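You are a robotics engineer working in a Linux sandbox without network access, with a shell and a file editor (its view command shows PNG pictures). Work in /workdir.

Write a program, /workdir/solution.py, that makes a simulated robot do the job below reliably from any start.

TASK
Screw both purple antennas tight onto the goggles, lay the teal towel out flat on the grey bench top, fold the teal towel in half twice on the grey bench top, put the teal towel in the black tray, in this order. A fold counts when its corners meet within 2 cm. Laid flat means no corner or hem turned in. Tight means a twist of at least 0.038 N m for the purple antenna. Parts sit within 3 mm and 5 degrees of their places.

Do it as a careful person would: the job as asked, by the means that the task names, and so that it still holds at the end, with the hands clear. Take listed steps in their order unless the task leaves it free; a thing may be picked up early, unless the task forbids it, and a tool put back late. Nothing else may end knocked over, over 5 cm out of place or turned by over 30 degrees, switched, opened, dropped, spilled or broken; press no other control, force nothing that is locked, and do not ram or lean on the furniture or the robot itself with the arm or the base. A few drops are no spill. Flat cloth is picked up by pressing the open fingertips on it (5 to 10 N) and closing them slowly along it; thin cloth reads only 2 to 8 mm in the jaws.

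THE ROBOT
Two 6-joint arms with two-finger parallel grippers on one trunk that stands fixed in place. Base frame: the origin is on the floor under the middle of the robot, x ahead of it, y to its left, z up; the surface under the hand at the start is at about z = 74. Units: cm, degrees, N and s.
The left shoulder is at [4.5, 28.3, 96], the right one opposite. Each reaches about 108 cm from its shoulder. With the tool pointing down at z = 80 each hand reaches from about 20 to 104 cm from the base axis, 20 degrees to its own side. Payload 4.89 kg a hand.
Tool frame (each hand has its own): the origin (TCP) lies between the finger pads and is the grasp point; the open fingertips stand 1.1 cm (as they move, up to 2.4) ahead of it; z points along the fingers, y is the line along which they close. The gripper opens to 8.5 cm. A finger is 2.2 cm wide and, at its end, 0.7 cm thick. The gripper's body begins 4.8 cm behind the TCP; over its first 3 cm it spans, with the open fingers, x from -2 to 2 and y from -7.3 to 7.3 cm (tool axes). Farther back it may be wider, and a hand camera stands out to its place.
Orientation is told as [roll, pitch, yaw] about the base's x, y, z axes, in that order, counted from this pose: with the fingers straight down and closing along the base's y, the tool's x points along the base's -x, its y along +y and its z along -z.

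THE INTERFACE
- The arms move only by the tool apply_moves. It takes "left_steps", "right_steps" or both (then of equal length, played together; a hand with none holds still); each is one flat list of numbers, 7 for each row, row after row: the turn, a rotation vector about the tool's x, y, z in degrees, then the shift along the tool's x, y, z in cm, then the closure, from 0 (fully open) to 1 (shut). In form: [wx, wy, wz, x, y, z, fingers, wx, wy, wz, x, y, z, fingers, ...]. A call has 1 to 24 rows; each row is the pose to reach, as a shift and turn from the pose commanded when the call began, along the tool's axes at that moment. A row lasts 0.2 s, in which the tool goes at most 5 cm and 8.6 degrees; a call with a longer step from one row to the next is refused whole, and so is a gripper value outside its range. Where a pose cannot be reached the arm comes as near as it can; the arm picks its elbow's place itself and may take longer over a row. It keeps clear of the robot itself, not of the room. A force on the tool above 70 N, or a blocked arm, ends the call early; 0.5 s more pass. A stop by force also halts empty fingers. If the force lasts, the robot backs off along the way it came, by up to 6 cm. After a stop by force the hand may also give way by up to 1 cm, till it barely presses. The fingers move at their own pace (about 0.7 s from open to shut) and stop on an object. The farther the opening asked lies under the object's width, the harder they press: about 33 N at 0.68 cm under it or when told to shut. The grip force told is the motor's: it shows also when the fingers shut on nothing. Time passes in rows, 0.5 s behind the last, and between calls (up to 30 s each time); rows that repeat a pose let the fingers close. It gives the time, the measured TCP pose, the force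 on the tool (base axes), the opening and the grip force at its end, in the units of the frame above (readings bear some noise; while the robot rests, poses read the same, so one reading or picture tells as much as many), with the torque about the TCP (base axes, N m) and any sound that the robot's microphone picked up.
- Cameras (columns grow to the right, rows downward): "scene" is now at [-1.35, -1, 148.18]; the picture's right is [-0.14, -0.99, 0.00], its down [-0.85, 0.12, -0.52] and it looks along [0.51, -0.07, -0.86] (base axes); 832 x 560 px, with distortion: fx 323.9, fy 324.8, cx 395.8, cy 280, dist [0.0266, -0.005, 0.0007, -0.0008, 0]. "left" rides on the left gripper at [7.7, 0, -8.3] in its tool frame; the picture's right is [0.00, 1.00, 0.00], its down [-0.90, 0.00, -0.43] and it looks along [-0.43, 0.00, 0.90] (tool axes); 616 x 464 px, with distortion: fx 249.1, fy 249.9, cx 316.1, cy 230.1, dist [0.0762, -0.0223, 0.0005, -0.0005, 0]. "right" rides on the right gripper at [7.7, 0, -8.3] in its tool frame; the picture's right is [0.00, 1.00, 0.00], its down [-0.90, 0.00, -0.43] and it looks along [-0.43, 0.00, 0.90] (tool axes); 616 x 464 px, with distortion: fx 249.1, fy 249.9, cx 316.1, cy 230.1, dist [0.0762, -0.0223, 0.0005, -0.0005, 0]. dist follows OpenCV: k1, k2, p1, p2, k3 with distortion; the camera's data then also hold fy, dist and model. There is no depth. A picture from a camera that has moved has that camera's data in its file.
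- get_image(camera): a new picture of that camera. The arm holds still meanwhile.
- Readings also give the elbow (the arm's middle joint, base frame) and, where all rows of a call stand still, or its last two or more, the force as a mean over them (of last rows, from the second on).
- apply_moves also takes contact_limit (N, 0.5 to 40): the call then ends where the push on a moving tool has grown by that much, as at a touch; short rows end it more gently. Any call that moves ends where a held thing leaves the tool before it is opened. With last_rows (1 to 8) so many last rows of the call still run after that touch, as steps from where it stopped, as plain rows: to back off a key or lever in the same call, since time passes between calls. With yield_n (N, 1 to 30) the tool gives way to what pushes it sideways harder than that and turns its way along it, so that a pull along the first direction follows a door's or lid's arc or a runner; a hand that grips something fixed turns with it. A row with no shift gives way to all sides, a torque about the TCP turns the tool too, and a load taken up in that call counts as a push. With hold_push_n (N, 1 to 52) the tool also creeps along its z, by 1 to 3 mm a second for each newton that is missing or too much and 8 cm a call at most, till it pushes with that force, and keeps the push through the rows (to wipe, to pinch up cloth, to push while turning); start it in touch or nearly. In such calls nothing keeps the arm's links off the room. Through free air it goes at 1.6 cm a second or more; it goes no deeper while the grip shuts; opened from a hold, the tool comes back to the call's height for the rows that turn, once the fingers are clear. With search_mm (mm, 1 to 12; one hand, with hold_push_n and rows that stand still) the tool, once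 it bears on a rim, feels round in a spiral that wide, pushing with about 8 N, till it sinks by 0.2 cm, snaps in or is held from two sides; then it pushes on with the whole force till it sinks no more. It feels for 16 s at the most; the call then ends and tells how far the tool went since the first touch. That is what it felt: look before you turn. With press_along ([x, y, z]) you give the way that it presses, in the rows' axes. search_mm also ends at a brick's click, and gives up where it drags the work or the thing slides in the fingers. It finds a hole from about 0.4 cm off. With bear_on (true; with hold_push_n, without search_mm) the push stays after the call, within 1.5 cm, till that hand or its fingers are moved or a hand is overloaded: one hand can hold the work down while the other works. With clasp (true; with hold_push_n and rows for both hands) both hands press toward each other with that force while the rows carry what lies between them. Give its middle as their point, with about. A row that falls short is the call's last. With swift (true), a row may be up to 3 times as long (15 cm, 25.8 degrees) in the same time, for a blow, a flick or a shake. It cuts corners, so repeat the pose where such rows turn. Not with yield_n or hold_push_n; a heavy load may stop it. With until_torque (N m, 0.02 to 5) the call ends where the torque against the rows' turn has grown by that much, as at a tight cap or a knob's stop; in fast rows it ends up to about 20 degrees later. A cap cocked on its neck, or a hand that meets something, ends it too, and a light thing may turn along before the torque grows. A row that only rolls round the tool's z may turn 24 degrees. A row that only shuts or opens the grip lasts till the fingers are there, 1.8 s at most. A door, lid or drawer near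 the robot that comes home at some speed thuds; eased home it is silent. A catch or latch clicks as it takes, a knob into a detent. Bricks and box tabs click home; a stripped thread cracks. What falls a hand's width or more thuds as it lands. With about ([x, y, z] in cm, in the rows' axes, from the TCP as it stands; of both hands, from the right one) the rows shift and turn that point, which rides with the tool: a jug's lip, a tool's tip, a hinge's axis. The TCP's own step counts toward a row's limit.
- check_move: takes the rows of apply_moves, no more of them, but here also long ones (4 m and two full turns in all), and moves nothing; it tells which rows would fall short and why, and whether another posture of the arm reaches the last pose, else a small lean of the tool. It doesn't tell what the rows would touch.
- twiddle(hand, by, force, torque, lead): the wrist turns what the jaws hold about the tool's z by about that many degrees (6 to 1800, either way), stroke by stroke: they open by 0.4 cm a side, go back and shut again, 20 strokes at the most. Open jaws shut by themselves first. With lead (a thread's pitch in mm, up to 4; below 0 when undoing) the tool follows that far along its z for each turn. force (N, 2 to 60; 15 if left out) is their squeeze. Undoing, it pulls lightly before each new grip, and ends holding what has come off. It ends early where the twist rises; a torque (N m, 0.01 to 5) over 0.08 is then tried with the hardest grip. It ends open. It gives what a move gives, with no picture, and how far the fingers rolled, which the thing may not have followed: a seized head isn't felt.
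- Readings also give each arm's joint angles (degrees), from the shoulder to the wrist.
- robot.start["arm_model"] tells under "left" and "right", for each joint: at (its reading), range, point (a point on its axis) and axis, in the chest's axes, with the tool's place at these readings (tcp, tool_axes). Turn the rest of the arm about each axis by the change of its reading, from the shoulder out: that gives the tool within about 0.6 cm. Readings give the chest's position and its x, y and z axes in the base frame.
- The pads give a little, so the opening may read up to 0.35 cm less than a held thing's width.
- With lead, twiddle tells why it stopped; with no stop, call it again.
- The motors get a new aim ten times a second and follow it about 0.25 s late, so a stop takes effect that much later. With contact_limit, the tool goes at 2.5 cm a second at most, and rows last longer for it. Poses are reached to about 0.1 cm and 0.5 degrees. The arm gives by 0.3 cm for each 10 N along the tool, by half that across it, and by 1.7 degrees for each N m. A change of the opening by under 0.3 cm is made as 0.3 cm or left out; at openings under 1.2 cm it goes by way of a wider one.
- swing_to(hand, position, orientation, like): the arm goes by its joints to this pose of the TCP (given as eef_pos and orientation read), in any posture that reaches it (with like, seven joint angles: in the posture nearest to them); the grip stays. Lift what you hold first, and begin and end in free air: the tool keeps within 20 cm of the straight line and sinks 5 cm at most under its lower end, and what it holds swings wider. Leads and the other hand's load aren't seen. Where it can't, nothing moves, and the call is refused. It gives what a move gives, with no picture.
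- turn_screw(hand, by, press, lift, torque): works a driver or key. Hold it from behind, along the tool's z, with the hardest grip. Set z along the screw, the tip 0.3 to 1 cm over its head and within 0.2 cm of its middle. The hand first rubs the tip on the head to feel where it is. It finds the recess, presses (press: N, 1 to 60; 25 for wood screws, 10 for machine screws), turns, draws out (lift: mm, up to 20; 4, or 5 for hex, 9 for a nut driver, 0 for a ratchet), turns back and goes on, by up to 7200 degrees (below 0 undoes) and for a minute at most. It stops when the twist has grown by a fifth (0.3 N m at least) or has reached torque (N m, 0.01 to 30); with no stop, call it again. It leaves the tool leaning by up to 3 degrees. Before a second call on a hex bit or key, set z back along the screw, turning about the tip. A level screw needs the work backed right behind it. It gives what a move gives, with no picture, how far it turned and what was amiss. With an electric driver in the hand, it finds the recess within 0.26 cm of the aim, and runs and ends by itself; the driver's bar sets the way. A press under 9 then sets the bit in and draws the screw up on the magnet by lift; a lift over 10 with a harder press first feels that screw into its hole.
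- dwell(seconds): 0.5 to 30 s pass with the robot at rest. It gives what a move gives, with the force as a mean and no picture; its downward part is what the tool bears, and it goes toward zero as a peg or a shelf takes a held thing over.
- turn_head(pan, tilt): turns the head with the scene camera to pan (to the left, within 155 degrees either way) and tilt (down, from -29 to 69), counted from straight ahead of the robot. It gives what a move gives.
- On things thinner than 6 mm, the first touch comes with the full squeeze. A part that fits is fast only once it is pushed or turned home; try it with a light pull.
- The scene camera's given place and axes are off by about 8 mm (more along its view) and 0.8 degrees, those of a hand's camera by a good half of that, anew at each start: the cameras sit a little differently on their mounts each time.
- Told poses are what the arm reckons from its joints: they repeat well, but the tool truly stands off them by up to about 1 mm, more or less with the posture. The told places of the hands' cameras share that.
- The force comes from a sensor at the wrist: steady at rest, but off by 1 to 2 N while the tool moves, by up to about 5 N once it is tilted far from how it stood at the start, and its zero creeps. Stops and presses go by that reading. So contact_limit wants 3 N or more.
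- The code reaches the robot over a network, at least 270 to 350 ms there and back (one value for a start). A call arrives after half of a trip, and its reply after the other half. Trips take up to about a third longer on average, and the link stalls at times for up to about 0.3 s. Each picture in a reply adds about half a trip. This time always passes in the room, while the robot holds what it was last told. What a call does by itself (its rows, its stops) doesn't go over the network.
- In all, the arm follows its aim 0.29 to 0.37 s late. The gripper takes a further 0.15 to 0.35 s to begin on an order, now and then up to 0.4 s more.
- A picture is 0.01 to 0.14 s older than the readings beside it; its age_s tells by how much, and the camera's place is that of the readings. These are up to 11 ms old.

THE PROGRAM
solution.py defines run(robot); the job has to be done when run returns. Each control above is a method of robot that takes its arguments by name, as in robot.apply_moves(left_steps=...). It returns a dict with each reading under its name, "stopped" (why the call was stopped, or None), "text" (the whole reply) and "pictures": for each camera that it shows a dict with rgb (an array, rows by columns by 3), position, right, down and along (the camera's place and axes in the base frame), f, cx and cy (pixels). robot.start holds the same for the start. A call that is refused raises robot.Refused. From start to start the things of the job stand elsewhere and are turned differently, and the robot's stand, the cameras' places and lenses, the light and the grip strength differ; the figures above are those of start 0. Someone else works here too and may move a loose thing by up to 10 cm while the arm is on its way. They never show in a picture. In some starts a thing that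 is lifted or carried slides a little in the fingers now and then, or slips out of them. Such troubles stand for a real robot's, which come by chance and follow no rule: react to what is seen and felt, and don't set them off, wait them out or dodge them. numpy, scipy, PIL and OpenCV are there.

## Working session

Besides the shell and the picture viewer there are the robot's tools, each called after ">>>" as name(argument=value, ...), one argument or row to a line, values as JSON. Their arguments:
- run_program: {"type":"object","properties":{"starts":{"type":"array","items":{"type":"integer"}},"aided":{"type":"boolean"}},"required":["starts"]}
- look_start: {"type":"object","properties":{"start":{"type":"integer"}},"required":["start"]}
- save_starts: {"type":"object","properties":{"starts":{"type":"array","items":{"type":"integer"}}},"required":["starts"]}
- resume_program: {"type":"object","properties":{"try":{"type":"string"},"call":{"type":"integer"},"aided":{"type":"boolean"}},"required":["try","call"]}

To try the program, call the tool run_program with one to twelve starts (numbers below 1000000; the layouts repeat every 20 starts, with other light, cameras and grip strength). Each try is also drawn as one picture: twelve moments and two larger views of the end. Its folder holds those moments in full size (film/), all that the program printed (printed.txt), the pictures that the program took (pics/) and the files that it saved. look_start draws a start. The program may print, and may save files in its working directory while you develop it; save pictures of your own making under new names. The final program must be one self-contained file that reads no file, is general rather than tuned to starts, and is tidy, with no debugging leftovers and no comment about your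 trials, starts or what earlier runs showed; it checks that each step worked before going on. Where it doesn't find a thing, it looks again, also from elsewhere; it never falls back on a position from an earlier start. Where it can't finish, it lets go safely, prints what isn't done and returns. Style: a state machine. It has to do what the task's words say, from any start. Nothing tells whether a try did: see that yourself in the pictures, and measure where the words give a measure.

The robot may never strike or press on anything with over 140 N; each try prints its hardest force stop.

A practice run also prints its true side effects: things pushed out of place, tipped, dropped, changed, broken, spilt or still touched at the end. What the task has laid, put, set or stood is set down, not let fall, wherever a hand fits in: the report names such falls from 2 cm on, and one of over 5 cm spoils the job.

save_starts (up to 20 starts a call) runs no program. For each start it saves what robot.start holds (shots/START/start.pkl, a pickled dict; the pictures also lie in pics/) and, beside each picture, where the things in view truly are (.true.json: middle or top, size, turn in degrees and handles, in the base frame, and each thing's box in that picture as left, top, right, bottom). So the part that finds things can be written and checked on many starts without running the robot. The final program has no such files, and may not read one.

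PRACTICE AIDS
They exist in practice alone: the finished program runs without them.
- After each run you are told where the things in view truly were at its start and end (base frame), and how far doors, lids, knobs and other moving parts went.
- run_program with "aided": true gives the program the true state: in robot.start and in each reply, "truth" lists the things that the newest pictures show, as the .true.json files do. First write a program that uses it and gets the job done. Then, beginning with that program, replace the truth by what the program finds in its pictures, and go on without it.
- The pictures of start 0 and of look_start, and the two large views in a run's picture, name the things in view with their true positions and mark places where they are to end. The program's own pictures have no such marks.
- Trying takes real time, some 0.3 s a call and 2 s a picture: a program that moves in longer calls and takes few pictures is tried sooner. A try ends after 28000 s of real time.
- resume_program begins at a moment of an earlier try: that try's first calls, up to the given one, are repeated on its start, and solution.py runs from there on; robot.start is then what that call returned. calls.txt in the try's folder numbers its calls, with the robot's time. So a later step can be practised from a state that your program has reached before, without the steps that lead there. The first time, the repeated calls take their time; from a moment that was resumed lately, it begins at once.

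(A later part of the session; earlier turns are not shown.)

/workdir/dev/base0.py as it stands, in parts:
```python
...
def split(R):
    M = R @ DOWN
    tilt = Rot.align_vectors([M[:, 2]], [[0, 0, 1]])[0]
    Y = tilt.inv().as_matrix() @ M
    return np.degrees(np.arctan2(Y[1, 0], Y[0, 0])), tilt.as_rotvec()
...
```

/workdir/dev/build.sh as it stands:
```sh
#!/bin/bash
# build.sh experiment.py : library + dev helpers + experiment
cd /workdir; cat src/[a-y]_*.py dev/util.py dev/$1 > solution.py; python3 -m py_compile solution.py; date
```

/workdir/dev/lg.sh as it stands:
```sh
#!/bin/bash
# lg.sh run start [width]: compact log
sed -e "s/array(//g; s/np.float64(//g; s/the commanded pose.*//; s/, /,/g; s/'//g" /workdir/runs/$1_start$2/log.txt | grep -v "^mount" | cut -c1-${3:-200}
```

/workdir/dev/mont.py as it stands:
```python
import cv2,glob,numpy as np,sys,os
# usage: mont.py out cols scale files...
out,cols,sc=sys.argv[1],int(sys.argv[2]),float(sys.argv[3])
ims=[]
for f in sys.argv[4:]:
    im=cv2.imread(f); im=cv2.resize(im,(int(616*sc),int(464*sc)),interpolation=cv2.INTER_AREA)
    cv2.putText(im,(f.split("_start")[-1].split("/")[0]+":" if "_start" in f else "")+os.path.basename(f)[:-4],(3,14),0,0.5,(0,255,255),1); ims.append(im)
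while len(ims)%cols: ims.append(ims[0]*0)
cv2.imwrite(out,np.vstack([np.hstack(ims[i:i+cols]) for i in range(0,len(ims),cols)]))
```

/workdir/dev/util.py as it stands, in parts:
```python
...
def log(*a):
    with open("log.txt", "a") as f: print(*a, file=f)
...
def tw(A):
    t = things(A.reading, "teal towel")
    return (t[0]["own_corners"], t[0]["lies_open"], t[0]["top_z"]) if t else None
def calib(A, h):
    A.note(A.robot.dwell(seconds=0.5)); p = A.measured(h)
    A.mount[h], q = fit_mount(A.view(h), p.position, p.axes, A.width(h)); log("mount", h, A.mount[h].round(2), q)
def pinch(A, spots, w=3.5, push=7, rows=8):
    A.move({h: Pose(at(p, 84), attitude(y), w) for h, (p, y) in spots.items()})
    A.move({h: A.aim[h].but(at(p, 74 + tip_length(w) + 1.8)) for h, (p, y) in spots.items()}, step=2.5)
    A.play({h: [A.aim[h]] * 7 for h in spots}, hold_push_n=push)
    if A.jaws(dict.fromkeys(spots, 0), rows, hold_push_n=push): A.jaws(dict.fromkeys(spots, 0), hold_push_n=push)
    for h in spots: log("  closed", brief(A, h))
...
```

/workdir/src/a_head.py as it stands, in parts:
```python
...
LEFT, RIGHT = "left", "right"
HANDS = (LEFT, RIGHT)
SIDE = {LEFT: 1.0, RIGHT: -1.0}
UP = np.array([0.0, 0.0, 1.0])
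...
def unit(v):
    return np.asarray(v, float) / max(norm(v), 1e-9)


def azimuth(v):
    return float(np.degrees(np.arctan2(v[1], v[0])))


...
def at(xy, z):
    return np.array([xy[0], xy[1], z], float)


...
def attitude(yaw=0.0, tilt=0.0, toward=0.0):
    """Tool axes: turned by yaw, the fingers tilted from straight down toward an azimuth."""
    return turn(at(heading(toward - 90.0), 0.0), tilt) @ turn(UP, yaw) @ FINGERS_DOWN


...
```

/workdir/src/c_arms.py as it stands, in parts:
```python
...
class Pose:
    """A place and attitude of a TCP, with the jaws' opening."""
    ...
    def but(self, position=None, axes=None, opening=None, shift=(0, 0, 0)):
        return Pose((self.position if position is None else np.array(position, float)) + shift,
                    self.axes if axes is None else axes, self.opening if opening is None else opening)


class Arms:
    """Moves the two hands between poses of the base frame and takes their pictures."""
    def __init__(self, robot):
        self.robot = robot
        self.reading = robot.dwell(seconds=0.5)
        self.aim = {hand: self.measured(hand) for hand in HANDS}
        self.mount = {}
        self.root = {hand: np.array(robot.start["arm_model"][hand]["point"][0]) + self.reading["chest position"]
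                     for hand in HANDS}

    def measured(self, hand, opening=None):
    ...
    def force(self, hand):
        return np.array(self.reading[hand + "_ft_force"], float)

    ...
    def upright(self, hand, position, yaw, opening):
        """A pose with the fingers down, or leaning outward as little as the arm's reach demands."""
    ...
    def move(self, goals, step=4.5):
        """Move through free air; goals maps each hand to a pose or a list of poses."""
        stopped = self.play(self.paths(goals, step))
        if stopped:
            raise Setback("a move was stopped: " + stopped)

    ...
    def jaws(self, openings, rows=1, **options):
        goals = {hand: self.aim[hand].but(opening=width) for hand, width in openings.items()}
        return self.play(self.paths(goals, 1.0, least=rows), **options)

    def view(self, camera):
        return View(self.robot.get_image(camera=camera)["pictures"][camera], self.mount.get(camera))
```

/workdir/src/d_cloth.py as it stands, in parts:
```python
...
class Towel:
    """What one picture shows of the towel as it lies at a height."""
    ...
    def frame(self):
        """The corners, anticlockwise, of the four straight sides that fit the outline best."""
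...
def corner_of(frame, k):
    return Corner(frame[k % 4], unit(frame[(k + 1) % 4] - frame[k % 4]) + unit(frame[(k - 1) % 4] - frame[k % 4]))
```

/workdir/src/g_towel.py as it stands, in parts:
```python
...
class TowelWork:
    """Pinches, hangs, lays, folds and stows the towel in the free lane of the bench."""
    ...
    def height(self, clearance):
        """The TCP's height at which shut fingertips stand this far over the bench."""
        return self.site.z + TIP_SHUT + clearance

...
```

```bash
cd /workdir; for s in 0 1 2 4 6 7 8 9 12 14 17 19; do echo == $s; grep "STATE" runs/013_start$s/log.txt | cut -c1-120; done
```

```text
== 0
STATE 0 t 10 sides [24.5 15.8 20.  27.9] misfit 4.4 creased 90.8 area 405 []
STATE 0 t 64 sides [26.1 37.  19.5 52.5] misfit 12.7 creased 40.7 area 742 [0.97, 0.42]
STATE 0 t 100 sides [29.9 40.2 28.1 43.3] misfit 2.4 creased 10.9 area 1208 [1.0, 0.55]
STATE 0 t 134 sides [41.9 29.6 43.7 29.3] misfit 0.9 creased 0.2 area 1258 [1.0, 1.0]
STATE 1 t 174 sides [21.7 29.9 21.9 29.4] misfit 1.0 creased 11.2 area 641 []
STATE 2 t 285 sides [19.7 14.8 23.2 18.7] misfit 2.1 creased 14.3 area 341 []
== 1
STATE 0 t 11 sides [24.6 20.3 19.5  8.6] misfit 3.4 creased 22.9 area 297 []
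STATE 0 t 106 sides [18.4 37.6 25.  50.8] misfit 11.1 creased 29.8 area 732 [0.9, 0.68]
STATE 0 t 142 sides [43.7 28.2 41.5 29.9] misfit 1.7 creased 0.4 area 1238 [1.0, 0.68]
STATE 0 t 179 sides [29.2 43.3 29.3 42.8] misfit 0.9 creased 0.0 area 1261 [1.0, 1.0]
STATE 1 t 222 sides [29.2 21.7 29.9 21.9] misfit 0.3 creased 0.0 area 644 []
STATE 2 t 328 sides [21.6 15.7 22.2 16.7] misfit 0.6 creased 2.4 area 352 []
== 2
STATE 0 t 10 sides [26.  19.9 17.5 12.4] misfit 4.3 creased 52.2 area 304 []
STATE 0 t 68 sides [52.6 25.8 36.8 19.3] misfit 12.2 creased 26.4 area 729 [1.0, 0.3]
STATE 0 t 107 sides [29.9 41.2 28.8 43.6] misfit 1.5 creased 0.0 area 1243 [1.0, 0.72]
STATE 0 t 141 sides [29.  43.7 29.9 42.3] misfit 1.0 creased 0.0 area 1266 [1.0, 1.0]
STATE 1 t 185 sides [29.5 22.  29.9 21.7] misfit 0.3 creased 0.0 area 649 []
STATE 2 t 294 sides [21.4 15.5 21.1 18. ] misfit 1.0 creased 8.7 area 350 []
== 4
STATE 0 t 10 sides [24.2 22.1 20.  11.8] misfit 4.6 creased 33.2 area 328 []
STATE 0 t 68 sides [52.1 19.4 34.7 26.2] misfit 12.1 creased 41.1 area 719 [1.0, 0.25]
STATE 0 t 103 sides [43.6 27.2 39.4 30.6] misfit 3.8 creased 2.4 area 1200 [0.45, 0.33]
STATE 0 t 137 sides [28.6 43.7 29.6 40.7] misfit 1.7 creased 1.5 area 1224 [1.0, 0.93]
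STATE 0 t 163 sides [28.3 43.6 30.1 40.6] misfit 2.2 creased 4.2 area 1218 [1.0, 0.72]
== 6
STATE 0 t 10 sides [24.3 19.  21.5 12. ] misfit 4.9 creased 43.6 area 318 []
STATE 0 t 63 sides [26.3 37.8 18.7 52.5] misfit 11.6 creased 44.2 area 742 [1.0, 0.62]
STATE 0 t 96 sides [43.5 28.2 40.4 30.1] misfit 1.9 creased 2.6 area 1219 [1.0, 0.62]
STATE 0 t 128 sides [29.4 43.4 29.2 41.9] misfit 0.9 creased 2.4 area 1251 [1.0, 1.0]
STATE 0 t 162 sides [15.  18.1 10.5 18. ] misfit 2.5 creased 30.8 area 219 []
STATE 0 t 252 sides [23.1 24.4 23.  47.8] misfit 3.6 creased 35.1 area 713 [1.0]
== 7
STATE 0 t 10 sides [23.3 17.8 20.8  9. ] misfit 3.0 creased 22.6 area 290 []
STATE 0 t 64 sides [52.9 27.  35.1 19.2] misfit 12.4 creased 30.1 area 721 [1.0, 0.3]
STATE 0 t 103 sides [29.8 41.5 29.  43.7] misfit 1.1 creased 0.0 area 1251 [1.0, 0.65]
STATE 0 t 140 sides [41.8 29.3 43.8 29.8] misfit 1.0 creased 0.0 area 1264 [1.0, 1.0]
STATE 1 t 182 sides [29.5 22.  29.9 21.8] misfit 0.3 creased 0.0 area 651 []
STATE 2 t 288 sides [21.5 14.8 21.5 18.9] misfit 0.8 creased 0.2 area 357 []
== 8
STATE 0 t 11 sides [24.9 18.2 21.3  9.3] misfit 2.2 creased 15.1 area 305 []
STATE 0 t 66 sides [52.3 25.9 10.6 36.8] misfit 5.7 creased 40.6 area 749 [0.97, 0.33]
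STATE 0 t 103 sides [29.9 41.4 28.5 43.5] misfit 1.2 creased 0.0 area 1239 [1.0, 0.68]
STATE 0 t 142 sides [42.3 29.2 43.4 29.6] misfit 0.8 creased 0.0 area 1259 [1.0, 1.0]
STATE 1 t 186 sides [29.4 21.9 29.9 21.8] misfit 0.4 creased 0.0 area 649 []
STATE 2 t 299 sides [21.7 15.8 21.8 17.2] misfit 0.6 creased 1.0 area 353 []
== 9
STATE 0 t 10 sides [16.8 17.1 14.2 25.6] misfit 2.9 creased 73.4 area 304 []
STATE 0 t 66 sides [24.8 38.5 19.4 51.2] misfit 12.2 creased 39.8 area 733 [1.0, 0.38]
STATE 0 t 104 sides [29.5 42.3 29.6 43.6] misfit 0.9 creased 0.1 area 1267 [1.0, 1.0]
STATE 1 t 146 sides [29.5 21.8 30.  21.9] misfit 0.4 creased 0.1 area 651 []
STATE 2 t 254 sides [21.2 15.4 22.2 17.5] misfit 1.4 creased 0.2 area 349 []
== 12
STATE 0 t 10 sides [16.3 15.4 18.2 26.7] misfit 4.4 creased 74.4 area 320 []
STATE 0 t 102 sides [50.4 23.3 38.8 19.4] misfit 12.1 creased 28.6 area 719 [1.0, 0.45]
STATE 0 t 138 sides [30.2 40.1 27.7 43.7] misfit 2.9 creased 3.8 area 1204 [1.0, 0.25]
STATE 0 t 161 sides [29.6 43.1 27.8 41.7] misfit 1.1 creased 0.2 area 1216 [1.0, 1.0]
STATE 0 t 197 sides [43.5 29.4 41.5 29.4] misfit 1.1 creased 0.2 area 1248 [1.0, 0.8]
STATE 1 t 237 sides [29.5 21.6 30.  22. ] misfit 0.7 creased 0.4 area 651 []
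STATE 2 t 342 sides [21.4 15.6 19.5 18.3] misfit 1.4 creased 0.2 area 335 []
== 14
STATE 0 t 11 sides [21.1 15.2 16.2 25.4] misfit 4.2 creased 89.9 area 321 []
STATE 0 t 70 sides [21.  52.7 18.5 52.6] misfit 12.9 creased 29.1 area 703 [1.0, 0.38]
STATE 0 t 108 sides [43.4 28.2 41.1 29.6] misfit 1.3 creased 0.0 area 1221 [1.0, 0.6]
STATE 0 t 147 sides [29.5 43.5 29.4 42. ] misfit 0.9 creased 0.0 area 1261 [1.0, 1.0]
STATE 1 t 190 sides [21.9 30.1 21.6 29.4] misfit 0.4 creased 0.0 area 647 []
STATE 2 t 295 sides [22.  15.  22.8 17.5] misfit 2.0 creased 0.9 area 356 []
== 17
STATE 0 t 10 sides [15.6 17.4 14.4 26.7] misfit 2.5 creased 61.9 area 306 []
STATE 0 t 99 sides [50.  24.7 22.6 24.7] misfit 3.7 creased 35.9 area 743 [1.0, 0.3]
STATE 0 t 139 sides [29.7 41.1 29.2 38.9] misfit 1.4 creased 0.1 area 1179 [1.0, 0.97]
STATE 0 t 175 sides [43.4 28.7 41.2 29.9] misfit 1.3 creased 0.0 area 1238 [1.0, 0.55]
STATE 1 t 217 sides [29.6 21.8 29.8 21.6] misfit 0.8 creased 6.8 area 645 []
== 19
STATE 0 t 10 sides [17.2 16.5 16.3 25.9] misfit 5.1 creased 59.6 area 300 []
STATE 0 t 65 sides [24.1 38.  19.2 50. ] misfit 11.8 creased 36.8 area 719 [1.0, 0.47]
STATE 0 t 102 sides [29.9 41.4 28.6 43.7] misfit 1.4 creased 0.0 area 1242 [1.0, 0.82]
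STATE 0 t 143 sides [42.4 29.1 43.7 29.8] misfit 0.9 creased 0.0 area 1267 [1.0, 1.0]
STATE 1 t 185 sides [21.9 29.8 21.8 29.5] misfit 0.4 creased 0.0 area 649 []
```

```bash
cd /workdir; for s in 1 2 7 8 9 12 14 17 19 0; do echo == $s; grep -A1 "^PLACED" runs/013_start$s/log.txt | head -2 | sed -e "s/array(//g; s/, /,/g" | cut -c1-260; done; grep -n "" runs/013_start8/calls.txt | sed -n 1,3p; grep -n " 18[0-9]\.[0-9]" runs/013_start8/calls.txt | cut -c1-150; python3 -c "
import pickle; s=pickle.load(open('shots/8/start.pkl','rb')); print(s['arm_model'])"
```

```text
== 1
PLACED [[44.47,13.01,77.08]),[ 44.32,-15.65, 77.05])] ([[44.2,13.4,74.3],[44.1,-16.4,74.3],[44.5,-15.5,75.7],[44.8,12.7,76.2]],0.51,76.2)
LOOK [54.7 -1.7] ([[44.2,13.3,74.3],[44.1,-16.4,74.5],[44.5,-15.5,75.8],[44.8,13.3,75.2]],0.51,75.8)
== 2
PLACED [[45.59,34.65,77.13]),[46.34, 6.28,77.1 ])] ([[46.2,6.2,75.1],[45.6,34.7,75.0],[45.3,35.0,74.3],[45.8,5.3,74.4]],0.51,75.6)
LOOK [56.6 20.3] ([[46.3,6.2,74.9],[45.8,34.9,74.9],[45.3,35.0,74.3],[45.8,5.3,74.3]],0.51,75.6)
== 7
PLACED [[45.17,31.44,77.02]),[45.27, 2.92,77.09])] ([[45.3,3.0,75.0],[45.1,31.5,74.9],[45.0,31.7,74.3],[45.1,2.0,74.3]],0.52,75.7)
LOOK [56.2 17. ] ([[45.2,3.1,74.9],[45.4,31.6,75.3],[45.0,31.7,74.3],[45.0,1.9,74.3]],0.52,75.7)
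== 8
PLACED [[45.21,33.27,76.99]),[45.81, 4.77,77.09])] ([[45.7,4.7,74.7],[45.1,33.4,74.9],[45.0,33.6,74.3],[45.5,3.8,74.2]],0.52,75.8)
LOOK [56.2 19. ] ([[45.8,4.9,74.9],[45.4,33.4,75.1],[45.0,33.6,74.3],[45.6,4.0,74.3]],0.52,75.5)
== 9
PLACED [[43.71,33.29,76.94]),[44.19, 4.58,77.06])] ([[44.0,4.4,75.3],[43.7,33.3,74.9],[43.3,33.3,74.2],[44.0,3.8,74.3]],0.51,75.8)
LOOK [54.7 19.1] ([[44.1,4.7,74.9],[43.7,33.4,74.9],[43.4,33.4,74.3],[44.0,3.9,74.3]],0.51,75.6)
== 12
PLACED [[45.71,38.03,77.01]),[45.62, 9.49,76.96])] ([[45.3,8.8,74.3],[45.0,38.5,74.3],[45.7,38.2,75.5],[45.5,9.4,74.8]],0.52,76.3)
LOOK [56.1 23.8] ([[45.4,8.8,74.3],[45.2,38.4,75.2],[45.8,38.3,75.5],[45.6,9.7,75.2]],0.52,76.2)
== 14
PLACED [[53.6 ,23.36,76.99]),[51.93,-5.15,76.97])] ([[53.4,23.6,75.7],[52.0,-5.2,74.9],[51.4,-5.8,74.3],[53.5,23.5,74.3]],0.51,76.6)
LOOK [63.3  7.7] ([[53.7,23.5,75.8],[51.7,-5.0,75.4],[51.5,-5.8,74.7],[53.6,23.5,74.3]],0.52,76.0)
== 17
PLACED [[45.47,17.23,76.92]),[ 47.57,-10.28, 77.06])] ([[44.8,17.6,74.2],[47.5,-11.8,74.3],[47.0,-10.9,75.3],[45.5,17.2,74.9]],0.51,76.2)
LOOK [57.1  3.9] ([[44.9,17.6,74.5],[47.5,-11.8,74.5],[48.0,-11.2,75.3],[45.4,17.2,75.0]],0.51,76.3)
== 19
PLACED [[52.96,41.4 ,76.93]),[52.53,12.88,77.06])] ([[52.6,12.9,75.0],[52.9,41.5,74.8],[52.6,41.7,74.2],[52.4,12.0,74.3]],0.52,75.8)
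LOOK [63.4 26.5] ([[52.5,13.1,74.9],[53.1,41.6,75.3],[52.7,41.7,74.3],[52.4,12.0,74.3]],0.52,75.8)
== 0
PLACED [[48.11,40.62,77.11]),[45.25,13.04,76.98])] ([[47.7,41.1,76.4],[45.4,13.2,75.3],[44.8,11.9,74.3],[48.1,41.4,74.3]],0.51,77.0)
LOOK [57.  25.4] ([[47.5,40.4,77.2],[45.1,13.5,75.4],[44.9,11.9,74.4],[48.2,41.4,74.9]],0.51,77.3)
1:1 1.3 s dwell
2:2 2.6 s dwell
3:3 2.9 s get_image
83:83 181.9 s apply_moves
84:84 183.5 s apply_moves
85:85 186.3 s apply_moves
86:86 186.6 s get_image
{'left': {'at': [0.23, 21.85, 0.0, 82.86, 104.7, 90.0, 0.25], 'range': [[-170.0, 170.0], [-95.0, 112.0], [0.0, 0.0], [2.0, 164.0], [-66.0, 273.0], [-170.0, 170.0], [-175.0, 175.0]], 'point': [[6.0, 42.0, 0.0], [5.95, 28.2, 0.0], [5.95, 28.2, 0.0], [21.82, 41.24, 39.45], [59.73, 41.09, 29.49], [59.68, 28.39, 29.49], [69.68, 28.35, 19.49]], 'axis': [[0.0, 0.0, -1.0], [0.004, 1.0, 0.0], [0.0, 0.0, 0.0], [0.004, 1.0, 0.0], [-0.004, -1.0, 0.0], [1.0, -0.004, -0.0002], [0.0002, -0.0001, 1.0]], 'slides': [False, False, False, False, False, False, False], 'tcp': [69.67, 28.35, 5.29], 'tool_axes': [[-1.0, -0.0004, 0.0002], [-0.0004, 1.0, 0.0001], [-0.0002, 0.0001, -1.0]]}, 'right': {'at': [-6.12, 5.49, 0.0, 93.53, 99.04, 90.0, -6.16], 'range': [[-170.0, 170.0], [-95.0, 112.0], [0.0, 0.0], [2.0, 164.0], [-66.0, 273.0], [-170.0, 170.0], [-175.0, 175.0]], 'point': [[6.0, -42.0, 0.0], [7.47, -28.28, 0.0], [7.47, -28.28, 0.0], [10.12, -41.74, 42.3], [48.61, -45.86, 36.16], [49.97, -33.23, 36.16], [59.91, -34.3, 26.16]], 'axis': [[0.0, 0.0, 1.0], [0.1065, 0.9943, 0.0], [0.0, 0.0, 0.0], [0.1065, 0.9943, 0.0], [-0.1065, -0.9943, 0.0], [-0.9943, 0.1065, -0.0004], [0.0004, 0.0, -1.0]], 'slides': [False, False, False, False, False, False, False], 'tcp': [59.92, -34.3, 11.96], 'tool_axes': [[-1.0, -0.0008, -0.0004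], [-0.0008, 1.0, 0.0], [0.0004, 0.0, -1.0]]}}
```

```bash
cd /workdir; python3 - <<'E'
import re
s=open('src/c_arms.py').read()
s=s.replace('''        self.root = {hand: np.array(robot.start["arm_model"][hand]["point"][0]) + self.reading["chest position"]
                     for hand in HANDS}
''','''        self.root = {hand: np.array([6.0, 42.0 * SIDE[hand], 0.0]) + self.reading["chest position"] for hand in HANDS}
''')
open('src/c_arms.py','w').write(s)
E
cat >> dev/util.py <<'E'
def resumed(robot, run, s):
    A = Arms(robot)
    for l in open(f'/workdir/runs/{run}_start{s}/log.txt') if 0 else []: pass
    return A
E
grep mount runs/013_start8/log.txt; sed -i '/^def resumed/,$d' dev/util.py
cat > dev/e13.py <<'E'
BITE, CLOSE, WIGGLE, SHARP, SBITE = 0.6, 0.45, 0.1, 1.5, 1.6
class S: z = 74.0; parking = {LEFT: (42, 50), RIGHT: (45, -30)}
def run(robot):
    A = Arms(robot); W = TowelWork(A, S); calib(A, LEFT); calib(A, RIGHT)
    t = Towel(A.view(LEFT), 74.6); f = t.frame(); log(f.round(1), tw(A))
    k = min(range(4), key=lambda k: f[k, 1] + f[(k + 1) % 4, 1])
    cs = {LEFT: corner_of(f, k), RIGHT: corner_of(f, k + 1)}
    yaws = {h: azimuth(c.inward) for h, c in cs.items()}
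    W.pinch(cs, yaws, 2, 0.8)
    p0 = {h: A.aim[h].position[:2] for h in HANDS}; way = unit(f[k - 1] - f[k])
    def st(s, h, tr, lean=0):
        return {hand: Pose(at(p0[hand] + s * way, W.height(h)), attitude(yaws[hand] + tr * (90 if hand == LEFT else -45), lean, azimuth(-way)), 0) for hand in HANDS}
    for s, h, tr in ((2, 5.5, 0), (6, 10, .2), (11, 13, .4), (16, 14, .6), (21, 12, .8), (25.5, 7, 1), (27.5, 2.0, 1)):
        A.move(st(s, h, tr), step=3.0); log(s, h, A.aim[LEFT].position.round(1), tw(A), A.force(LEFT), A.force(RIGHT))
        if s > 15: A.view(LEFT)
        if s in (11, 21, 27.5): A.view("scene")
    A.jaws(dict.fromkeys(HANDS, 4.5), rows=3); log("open", tw(A)); A.view(LEFT)
    A.move({hand: A.aim[hand].but(shift=12 * UP) for hand in HANDS}); A.view(LEFT); A.view(RIGHT); log("up", tw(A))
E
dev/build.sh e13.py
```

```text
mount left [-0.67  0.46 -0.07  0.06 -0.11 -0.52] 0.5333333333333333
mount right [ 0.41  0.46 -0.05  0.03 -0.02  0.02] 0.5833333333333334
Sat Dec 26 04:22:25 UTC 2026
```

>>> resume_program(
  try="013_start8",
  call=86,
  aided=true,
)

```text
start 8: the program crashed; ended at 221 s after 23 calls; force stops 0; side effects: pit towel is still touched; picture: runs/014_start8/film.png
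truly, at the start (base frame, cm): video goggles middle [43.9, -14.4, 76.6], turned 91.0 degrees; purple antenna middle [68.0, -19.1, 74.8], turned -11.0 degrees; purple antenna middle [59.5, -23.6, 75.4], turned 4.0 degrees; teal towel middle [51.7, 3.7, 76.6], its own corners [[50.4, 6.2, 74.3], [44.9, -5.7, 74.4], [57.4, -6.0, 78.8], [44.0, 16.4, 74.3]], 24% lying open; grey bench top top [64.9, 26.0, 74.0], turned -90.0 degrees; black tray top [48.9, -41.8, 74.4], turned -90.0 degrees; black tray middle [48.9, -41.8, 75.7], turned -90.0 degrees; antenna holder middle [60.7, -17.4, 74.9], turned -88.0 degrees
truly, at the end (base frame, cm): video goggles middle [43.9, -14.4, 76.6], turned 91.0 degrees; teal towel middle [55.1, 28.3, 77.3], its own corners [[46.0, 28.7, 83.6], [45.3, 33.4, 75.1], [45.0, 33.5, 74.3], [46.2, 28.5, 83.2]], 22% lying open; grey bench top top [64.9, 26.0, 74.0], turned -90.0 degrees; black tray top [48.9, -41.8, 74.4], turned -90.0 degrees
Traceback (most recent call last):
  File "solution.py", line 814, in run
    A.move(st(s, h, tr), step=3.0); log(s, h, A.aim[LEFT].position.round(1), tw(A), A.force(LEFT), A.force(RIGHT))
    ~~~~~~^^^^^^^^^^^^^^^^^^^^^^^^
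  File "solution.py", line 351, in move
    raise Setback("a move was stopped: " + stopped)
<run_path>.Setback: a move was stopped: the arm fell short
```

```bash
cd /workdir; ls -t runs | head -2
```

```text
014_start8
013_start12
```

```bash
cd /workdir; dev/lg.sh 014 8 900; ls runs/014_start8/pics; python3 dev/mont.py v/a.png 3 0.8 $(ls runs/014_start8/pics/*.png | tail -6)
```

```text
[[44.8 33.4]
 [45.6  4.1]
 [67.4  4.2]
 [66.5 33.9]] ([[45.8,4.9,74.9],[45.4,33.4,75.1],[45.0,33.6,74.3],[45.6,4.0,74.3]],0.52,75.5)
  pressed [0.07 5.0,0.46 0.8] 203.0 ([[45.8,4.9,74.9],[45.4,33.4,75.1],[45.0,33.6,74.3],[45.6,4.0,74.3]],0.52,75.5)
  shut [0.01 3.3,0.43 0.0] 206.8
PINCH [(left,[45.7, 4.1]),0.47),(right,[67.1, 4.2]),0.45)] t 208.2 ([[46.2,4.8,77.0],[45.3,33.3,75.0],[45.0,33.4,74.3],[46.0,4.6,76.6]],0.49,78.5)
2 5.5 [46.1  6.7 81.9] ([[46.2,6.8,80.1],[45.3,33.3,75.1],[45.0,33.4,74.3],[46.0,6.6,79.7]],0.46,81.2) [ 0.6  0.2 -0.4] [-0.6 -0.2  0.1]
6 10 [46.  10.7 86.4] ([[46.1,10.8,84.7],[45.3,33.4,75.1],[45.0,33.5,74.3],[46.0,10.5,84.2]],0.39,85.7) [ 1.7 -0.1 -1.3] [-1.4 -0.2  0.7]
11 13 [45.8 15.7 89.4] ([[45.9,15.8,87.7],[45.3,33.4,75.1],[45.0,33.5,74.3],[45.9,15.5,87.3]],0.3,88.8) [ 4.4 -0.3 -0.7] [-3.8  0.   0.3]
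16 14 [45.7 20.7 90.4] ([[46.0,20.7,88.8],[45.3,33.4,75.1],[45.0,33.5,74.3],[46.0,20.5,88.3]],0.25,89.8) [10.1 -0.8 -0.8] [-10.2   0.4   0.8]
21 12 [45.5 25.7 88.4] ([[46.0,25.7,86.8],[45.3,33.4,75.1],[45.0,33.5,74.3],[46.1,25.5,86.4]],0.23,87.8) [15.8 -0.8 -0.5] [-14.7  -0.2   0.8]
STOP the arm fell short t: 220.6 | left_eef_pos: [46.02,28.74,85.32] | left_orientation: [-0.6,0.8,129.3] | left_ft_force: [19.1,-2.2,0.6] | left_torque: [0.01,-0.28,-0.47] | left_gripper_width: 0.45 | left_grasp_force: 24.8 | left_joint angles: [-0.3,4.3,0.0,133.4,138.7,89.7,128.9] | left_elbow: [9.19,41.3,138.4] | right_eef_pos: [64.9,27.75,86.24] | right_orientation: [0.6,-0.3,97.1] | right_ft_force: [-19.4,2.0,0.1] | right_torque: [-0.01,0.27,0.33] | right_gripper_width: 0.35 | right_grasp_force: 25.3 | right_joint angles: [41.2,78.6,0.0,2.5,80.7,89.4,-55.9] | right_elbow: [36.9,-14.0,104.4] | right hand out of reach,approached as far as the arm can: row 2 (row 2: joint 3 at its end (1 is at the shoulder); short by 1.7 cm and 2.0 degrees) | left joints allow a turn about the tools z of: [300.0,-40.0] | right joints allow a turn about the tools z of: [230.0,-120.0] | chest position: [
112_left.json
112_left.png
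115_left.json
115_left.png
117_right.json
117_right.png
118_left.json
118_left.png
121_left.json
121_left.png
122_right.json
122_right.png
131_scene.json
131_scene.png
133_left.json
133_left.png
135_left.json
135_left.png
136_scene.json
136_scene.png
```

View /workdir/v/a.png

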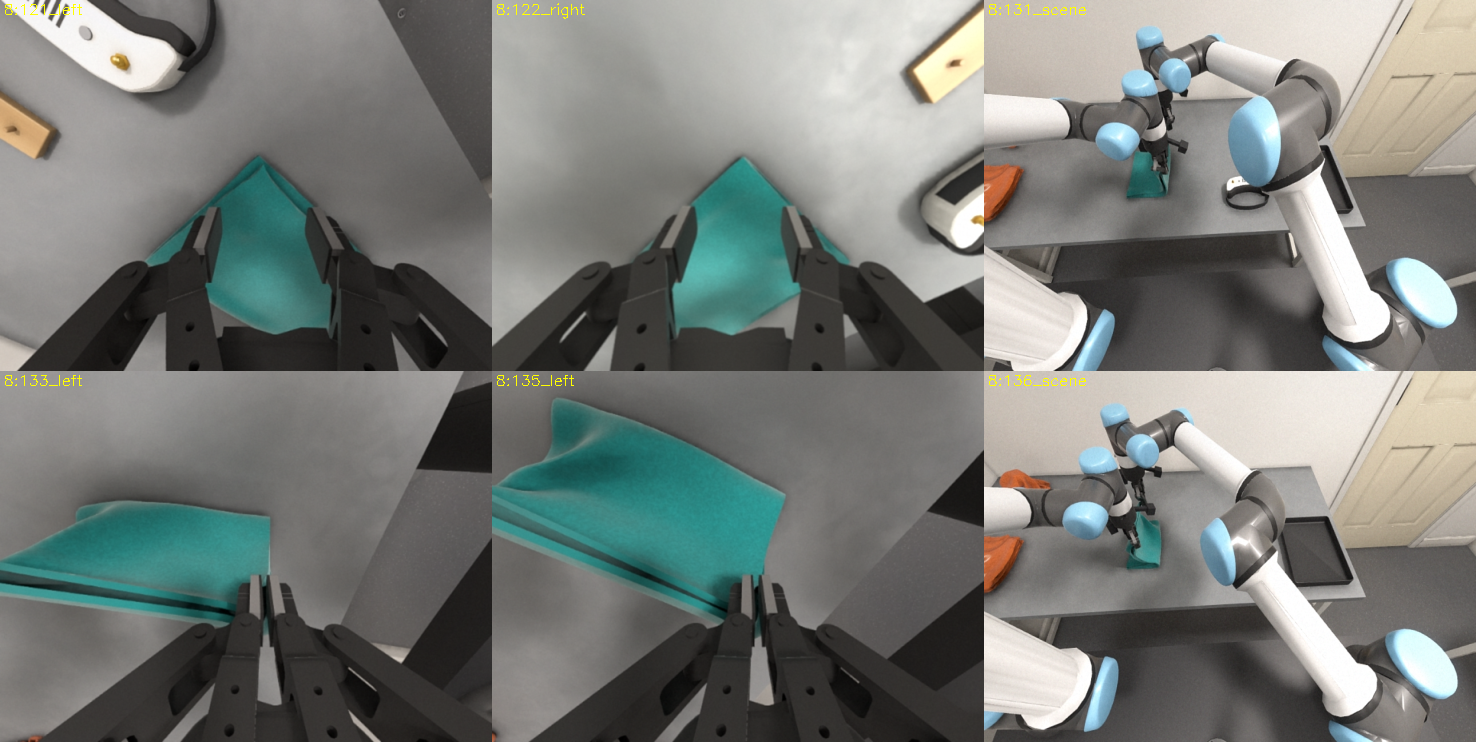

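```bash
cd /workdir; python3 - <<'E'
s=open('dev/e13.py').read()
s=s.replace('''        return {hand: Pose(at(p0[hand] + s * way, W.height(h)), attitude(yaws[hand] + tr * (90 if hand == LEFT else -45), lean, azimuth(-way)), 0) for hand in HANDS}''','''        return {hand: A.upright(hand, at(p0[hand] + s * way + (0.4 * SIDE[hand] * tr, 0), W.height(h)), yaws[hand], 0) for hand in HANDS}''')
s=s.replace("if s > 15:","if s > 20:").replace("(11, 21, 27.5)","(27.5,)")
open('dev/e13.py','w').write(s)
E
dev/build.sh e13.py
```

```text
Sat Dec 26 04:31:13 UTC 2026
```

>>> resume_program(
  try="013_start8",
  call=86,
  aided=true,
)

```text
start 8: the program ran to its end; ended at 226 s after 29 calls; force stops 0; side effects: none; picture: runs/015_start8/film.png
truly, at the start (base frame, cm): video goggles middle [43.9, -14.4, 76.6], turned 91.0 degrees; purple antenna middle [68.0, -19.1, 74.8], turned -11.0 degrees; purple antenna middle [59.5, -23.6, 75.4], turned 4.0 degrees; teal towel middle [51.7, 3.7, 76.6], its own corners [[50.4, 6.2, 74.3], [44.9, -5.7, 74.4], [57.4, -6.0, 78.8], [44.0, 16.4, 74.3]], 24% lying open; grey bench top top [64.9, 26.0, 74.0], turned -90.0 degrees; black tray top [48.9, -41.8, 74.4], turned -90.0 degrees; black tray middle [48.9, -41.8, 75.7], turned -90.0 degrees; antenna holder middle [60.7, -17.4, 74.9], turned -88.0 degrees
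truly, at the end (base frame, cm): teal towel middle [55.5, 29.6, 75.1], its own corners [[45.1, 39.4, 74.9], [45.4, 33.2, 74.8], [45.1, 33.3, 74.3], [44.9, 37.5, 75.8]], 30% lying open; grey bench top top [64.9, 26.0, 74.0], turned -90.0 degrees; black tray top [48.9, -41.8, 74.4], turned -90.0 degrees
```

```bash
cd /workdir; dev/lg.sh 015 8 300;  python3 dev/mont.py v/a.png 3 0.8 $(ls runs/015_start8/pics/*.png | tail -7 | grep -v scene)
```

```text
[[44.8 33.4]
 [45.7  4.2]
 [67.4  4.2]
 [66.5 33.9]] ([[45.8,4.9,74.9],[45.4,33.4,75.1],[45.0,33.6,74.3],[45.6,4.0,74.3]],0.52,75.5)
  pressed [0.05 4.9,0.17 1.2] 202.8 ([[45.8,4.9,74.9],[45.4,33.4,75.1],[45.0,33.6,74.3],[45.6,4.0,74.4]],0.52,75.5)
  shut [-0.01 3.2,0.15 0.7] 206.7
PINCH [(left,[45.7, 4.2]),0.47),(right,[67.1, 4.2]),0.45)] t 208.0 ([[46.2,4.9,77.0],[45.3,33.3,75.0],[45.0,33.4,74.3],[46.0,4.6,76.6]],0.49,78.4)
2 5.5 [46.1  6.7 81.9] ([[46.2,6.9,80.1],[45.3,33.4,75.1],[45.0,33.5,74.3],[46.0,6.6,79.7]],0.46,81.2) [ 0.4  0.3 -0.3] [-0.1 -0.5  0.2]
6 10 [46.  10.7 86.4] ([[46.1,10.9,84.7],[45.3,33.4,75.1],[45.0,33.5,74.3],[45.9,10.6,84.3]],0.39,85.8) [ 0.4 -0.1 -0.6] [ 0.1 -0.2 -0.1]
11 13 [46.  15.7 89.4] ([[46.1,15.9,87.7],[45.3,33.4,75.1],[45.0,33.5,74.3],[45.9,15.6,87.3]],0.32,88.7) [ 0.1  0.  -0.4] [-0.6  0.   0.4]
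16 14 [45.9 20.7 90.4] ([[46.0,20.9,88.7],[45.3,33.4,75.1],[45.0,33.5,74.3],[45.8,20.6,88.3]],0.25,89.7) [ 0.1 -0.4 -0.4] [-0.1 -0.5  0.6]
21 12 [45.8 25.7 88.4] ([[46.0,25.9,86.7],[45.3,33.4,75.1],[45.0,33.5,74.3],[45.7,25.6,86.3]],0.22,87.7) [ 0.6 -0.4 -0.6] [-0.6 -0.2  0.6]
25.5 7 [45.8 30.2 83.4] ([[45.9,30.4,81.7],[45.3,33.4,75.1],[45.0,33.5,74.3],[45.7,30.1,81.3]],0.21,82.7) [ 0.4  0.2 -0.5] [-0.5 -1.1  0.7]
27.5 2.0 [45.7 32.2 78.4] ([[45.9,32.4,76.6],[45.3,33.4,74.6],[45.0,33.5,74.2],[45.6,32.1,76.3]],0.24,77.9) [ 0.3 -0.1  0.2] [-0.6 -1.1  1.7]
open ([[45.1,39.3,75.1],[45.5,33.1,74.8],[45.2,33.2,74.3],[45.0,37.1,76.0]],0.29,77.3)
up ([[45.1,39.4,74.9],[45.4,33.2,74.8],[45.1,33.3,74.3],[44.9,37.5,75.8]],0.3,77.1)
```

View /workdir/v/a.png

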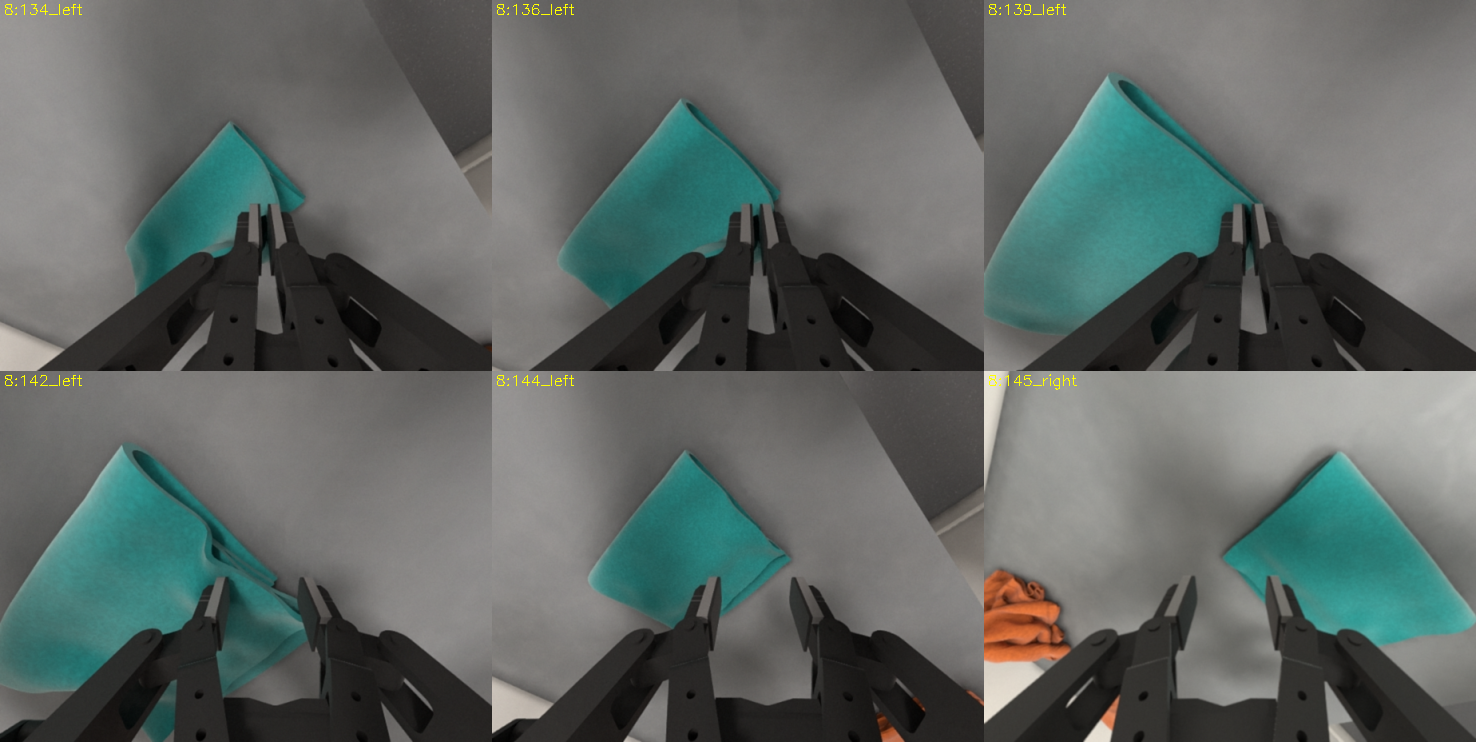

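```bash
cd /workdir; cat > dev/lookpics.py <<'E'
import sys,glob,json,os
# lookpics.py run starts idx : the idx-th picture taken from the look height by the left camera
for s in sys.argv[2].split(','):
    fs=[f for f in sorted(glob.glob(f'/workdir/runs/{sys.argv[1]}_start{s}/pics/*_left.png'),key=lambda f:int(os.path.basename(f).split('_')[0])) if not os.path.basename(f).startswith('000')][1:]
    def z(f):
        d=json.load(open(f[:-4]+'.json')); d=d['camera'] if isinstance(d.get('camera'),dict) else d; return d['position'][2]
    fs=[f for f in fs if z(f)>115]
    for i in sys.argv[3].split(','):
        i=int(i); print(fs[i] if -len(fs)<=i<len(fs) else '/workdir/v/black.png')
E
cat > dev/crop.py <<'E'
import cv2,numpy as np,sys,os
# crop.py out cols size files... : crops round the teal blob
out,cols,sz=sys.argv[1],int(sys.argv[2]),int(sys.argv[3]); ims=[]
for f in sys.argv[4:]:
    im=cv2.imread(f); b,g,r=[im[...,k].astype(int) for k in range(3)]; m=(g-r>30)&(b-r>25)
    if m.sum()>100:
        ys,xs=np.nonzero(m); x0,x1,y0,y1=*np.percentile(xs,[.2,99.8]),*np.percentile(ys,[.2,99.8]); h=int(max(x1-x0,y1-y0)/2+12)
        im=cv2.getRectSubPix(im,(2*h,2*h),((x0+x1)/2,(y0+y1)/2))
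    im=cv2.resize(im,(sz,sz),interpolation=cv2.INTER_CUBIC)
    cv2.putText(im,(f.split("_start")[-1].split("/")[0]+":" if "_start" in f else "")+os.path.basename(f)[:-4],(3,14),0,0.5,(0,255,255),1); ims.append(im)
while len(ims)%cols: ims.append(ims[0]*0)
cv2.imwrite(out,np.vstack([np.hstack(ims[i:i+cols]) for i in range(0,len(ims),cols)]))
E
python3 dev/crop.py v/a.png 4 360 $(python3 dev/lookpics.py 013 0,1,12,14,2,7 -3,-2) ; grep -h " hang\| turn\|UNDER" runs/013_start{0,14,17}/log.txt | sed -e "s/array(//g; s/, /,/g" | cut -c1-230
```

```text
 hang [39.          4.59094116] ([[37.6,-7.4,82.7],[43.4,-4.8,92.8],[39.6,6.0,131.6],[44.4,4.1,106.5]],0.09,132.1)
 hang [33.         22.39457455] ([[32.5,36.8,121.5],[33.1,8.4,120.5],[29.5,11.9,78.2],[36.9,39.7,81.1]],0.13,121.8)
 turn ([[75.5,36.7,92.6],[76.1,8.6,91.6],[44.9,11.9,74.7],[48.2,41.4,74.9]],0.76,93.0)
UNDER {'left': [48.18052271,40.89621641]),'right': [45.14130262,12.11303569])} ([[50.5,36.7,84.2],[51.1,8.6,83.2],[44.9,11.9,74.7],[48.2,41.4,74.9]],0.53,84.6)
 hang [33.         18.42612455] ([[34.9,30.2,79.7],[33.4,28.3,106.6],[32.6,29.1,105.9],[34.3,29.0,78.5]],0.1,107.5)
DRAPE 1 hang ([1.2,11.1,5.2],[0.4,0.7,1.2]) laid ([-0.2,10.3,0.0],[2.6,1.5,0.0])
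DRAPE 2 hang ([2.6,11.4,5.3],[0.5,0.7,1.2]) laid ([1.0,10.3,0.0],[3.1,1.7,0.0])
DRAPE 3 hang ([1.8,11.3,5.0],[0.3,0.9,1.5]) laid ([-0.7,10.2,0.0],[2.5,1.2,0.0])
DRAPE 4 hang ([3.3,10.7,4.9],[0.3,1.0,1.6]) laid ([-1.3,9.5,0.0],[2.8,1.8,0.0])
DRAPE 5 hang ([2.5,10.1,4.8],[0.1,1.3,1.7]) laid ([1.8,10.8,0.0],[2.8,0.5,0.0])
DRAPE 6 hang ([3.0,10.5,4.9],[0.2,0.9,1.7]) laid ([3.4,9.8,0.0],[1.0,0.8,0.0])
DRAPE 0 hang ([0.5,10.8,6.5],[0.1,-0.7,-1.5]) laid ([8.6,9.8,0.0],[2.9,0.9,0.0])
DRAPE 1 hang ([0.3,10.9,6.6],[0.5,-0.6,-1.4]) laid ([0.5,9.3,0.0],[2.0,1.7,0.0])
 turn ([[35.5,29.4,74.3],[53.6,27.9,85.5],[52.8,28.7,84.9],[33.5,27.7,74.3]],0.36,86.6)
UNDER {'left': [34.71463519,28.3434419 ]),'right': [37.15357914, 9.94240248])} ([[35.5,29.4,74.3],[45.6,28.0,84.0],[44.8,28.8,83.4],[33.5,27.6,74.3]],0.29,85.1)
 hang ([[29.6,-47.0,103.7],[28.8,-47.6,105.5],[28.8,-47.6,104.8],[30.8,-45.4,103.8]],0.12,106.7)
 hang [ 46.2        -12.08833515] ([[52.6,-17.5,91.7],[43.2,-20.7,81.0],[44.6,-6.9,109.4],[46.9,-11.0,131.6]],0.13,131.7)
 hang [40.2         5.66210828] ([[39.9,20.4,121.0],[40.1,-8.9,120.1],[36.0,-3.6,78.6],[43.9,23.4,80.6]],0.1,121.8)
 turn ([[82.9,20.2,92.1],[83.2,-8.8,91.3],[51.6,-5.7,75.1],[53.6,23.5,74.9]],0.76,93.0)
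UNDER {'left': [53.64909518,23.09771593]),'right': [51.94598777,-5.47244264])} ([[57.9,20.2,83.7],[58.2,-8.7,82.8],[51.6,-5.7,75.1],[53.6,23.5,74.9]],0.53,84.6)
 hang [40.2         1.83864733] ([[39.8,10.9,80.8],[40.7,11.0,107.3],[40.4,11.3,106.9],[39.2,11.0,79.1]],0.09,108.3)
DRAPE 1 hang ([-0.8,9.2,5.7],[0.6,-0.3,1.8]) laid ([-1.0,8.1,-0.1],[4.3,1.1,0.1])
DRAPE 2 hang ([-1.6,9.2,5.8],[0.7,-0.6,1.7]) laid ([1.9,9.0,0.1],[2.6,0.0,-0.1])
DRAPE 3 hang ([-2.0,9.0,5.9],[1.0,-0.4,1.7]) laid ([-1.2,8.9,-0.1],[4.1,0.9,0.1])
DRAPE 4 hang ([-1.6,8.6,5.3],[0.9,0.0,1.9]) laid ([-1.8,8.2,-0.4],[4.9,1.5,0.4])
DRAPE 5 hang ([-1.8,8.6,5.2],[0.9,-0.4,1.8]) laid ([2.7,8.7,0.1],[2.5,-0.2,-0.1])
DRAPE 6 hang ([-2.0,8.6,5.2],[1.0,-0.3,1.7]) laid ([-2.2,7.2,-1.1],[5.3,0.7,1.1])
DRAPE 0 hang ([-1.4,8.2,4.7],[1.3,-1.1,1.6]) laid ([7.1,7.6,0.0],[4.4,-0.3,0.0])
DRAPE 2 hang ([-1.7,8.4,4.7],[1.4,-1.1,1.7]) laid ([-0.6,7.7,0.0],[3.4,-0.6,0.0])
 turn ([[43.0,8.9,74.3],[60.7,10.9,86.0],[60.5,11.1,85.6],[39.6,9.5,74.3]],0.38,86.5)
UNDER {'left': [39.96386845, 9.69701073]),'right': [ 44.23783001,-10.59913949])} ([[42.9,8.9,74.3],[52.7,10.8,84.6],[52.5,11.0,84.1],[39.6,9.5,74.3]],0.32,84.9)
 hang ([[54.7,-59.6,79.2],[49.8,-63.1,104.5],[50.2,-62.7,104.2],[50.5,-62.4,101.7]],0.12,105.1)
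 hang [ 39.         -11.51711919] ([[31.6,-8.9,93.8],[38.0,-21.4,82.8],[34.5,-10.3,107.0],[39.6,-9.7,130.2]],0.13,132.4)
 hang [ 39.         -11.51711919] ([[40.4,-6.8,105.5],[38.1,-13.9,130.1],[35.7,-8.6,94.9],[30.2,-23.9,83.8]],0.16,132.2)
 hang [33.         5.8554425] ([[29.1,18.0,79.1],[33.3,-10.9,80.7],[32.4,-8.9,120.4],[33.0,19.7,120.1]],0.13,121.1)
 turn ([[45.0,17.6,74.8],[47.6,-11.8,74.9],[75.4,-8.5,91.6],[76.0,19.7,91.3]],0.74,92.2)
UNDER {'left': [45.52790452,17.61441624]),'right': [ 47.63796926,-11.23492828])} ([[45.0,17.6,74.8],[47.6,-11.8,74.9],[50.4,-8.5,83.2],[50.9,19.6,82.8]],0.52,83.8)
STOP the arm fell short t: 221.8 | left_eef_pos: [48.37,-9.79,87.95] | left_orientation: [0.0,0.1,48.5] | left_ft_force: [0.0,-0.4,0.2] | left_torque: [0.04,0.0,0.0] | left_gripper_width: 6.19 | left_grasp_force: 0.1 | left_joint 
```

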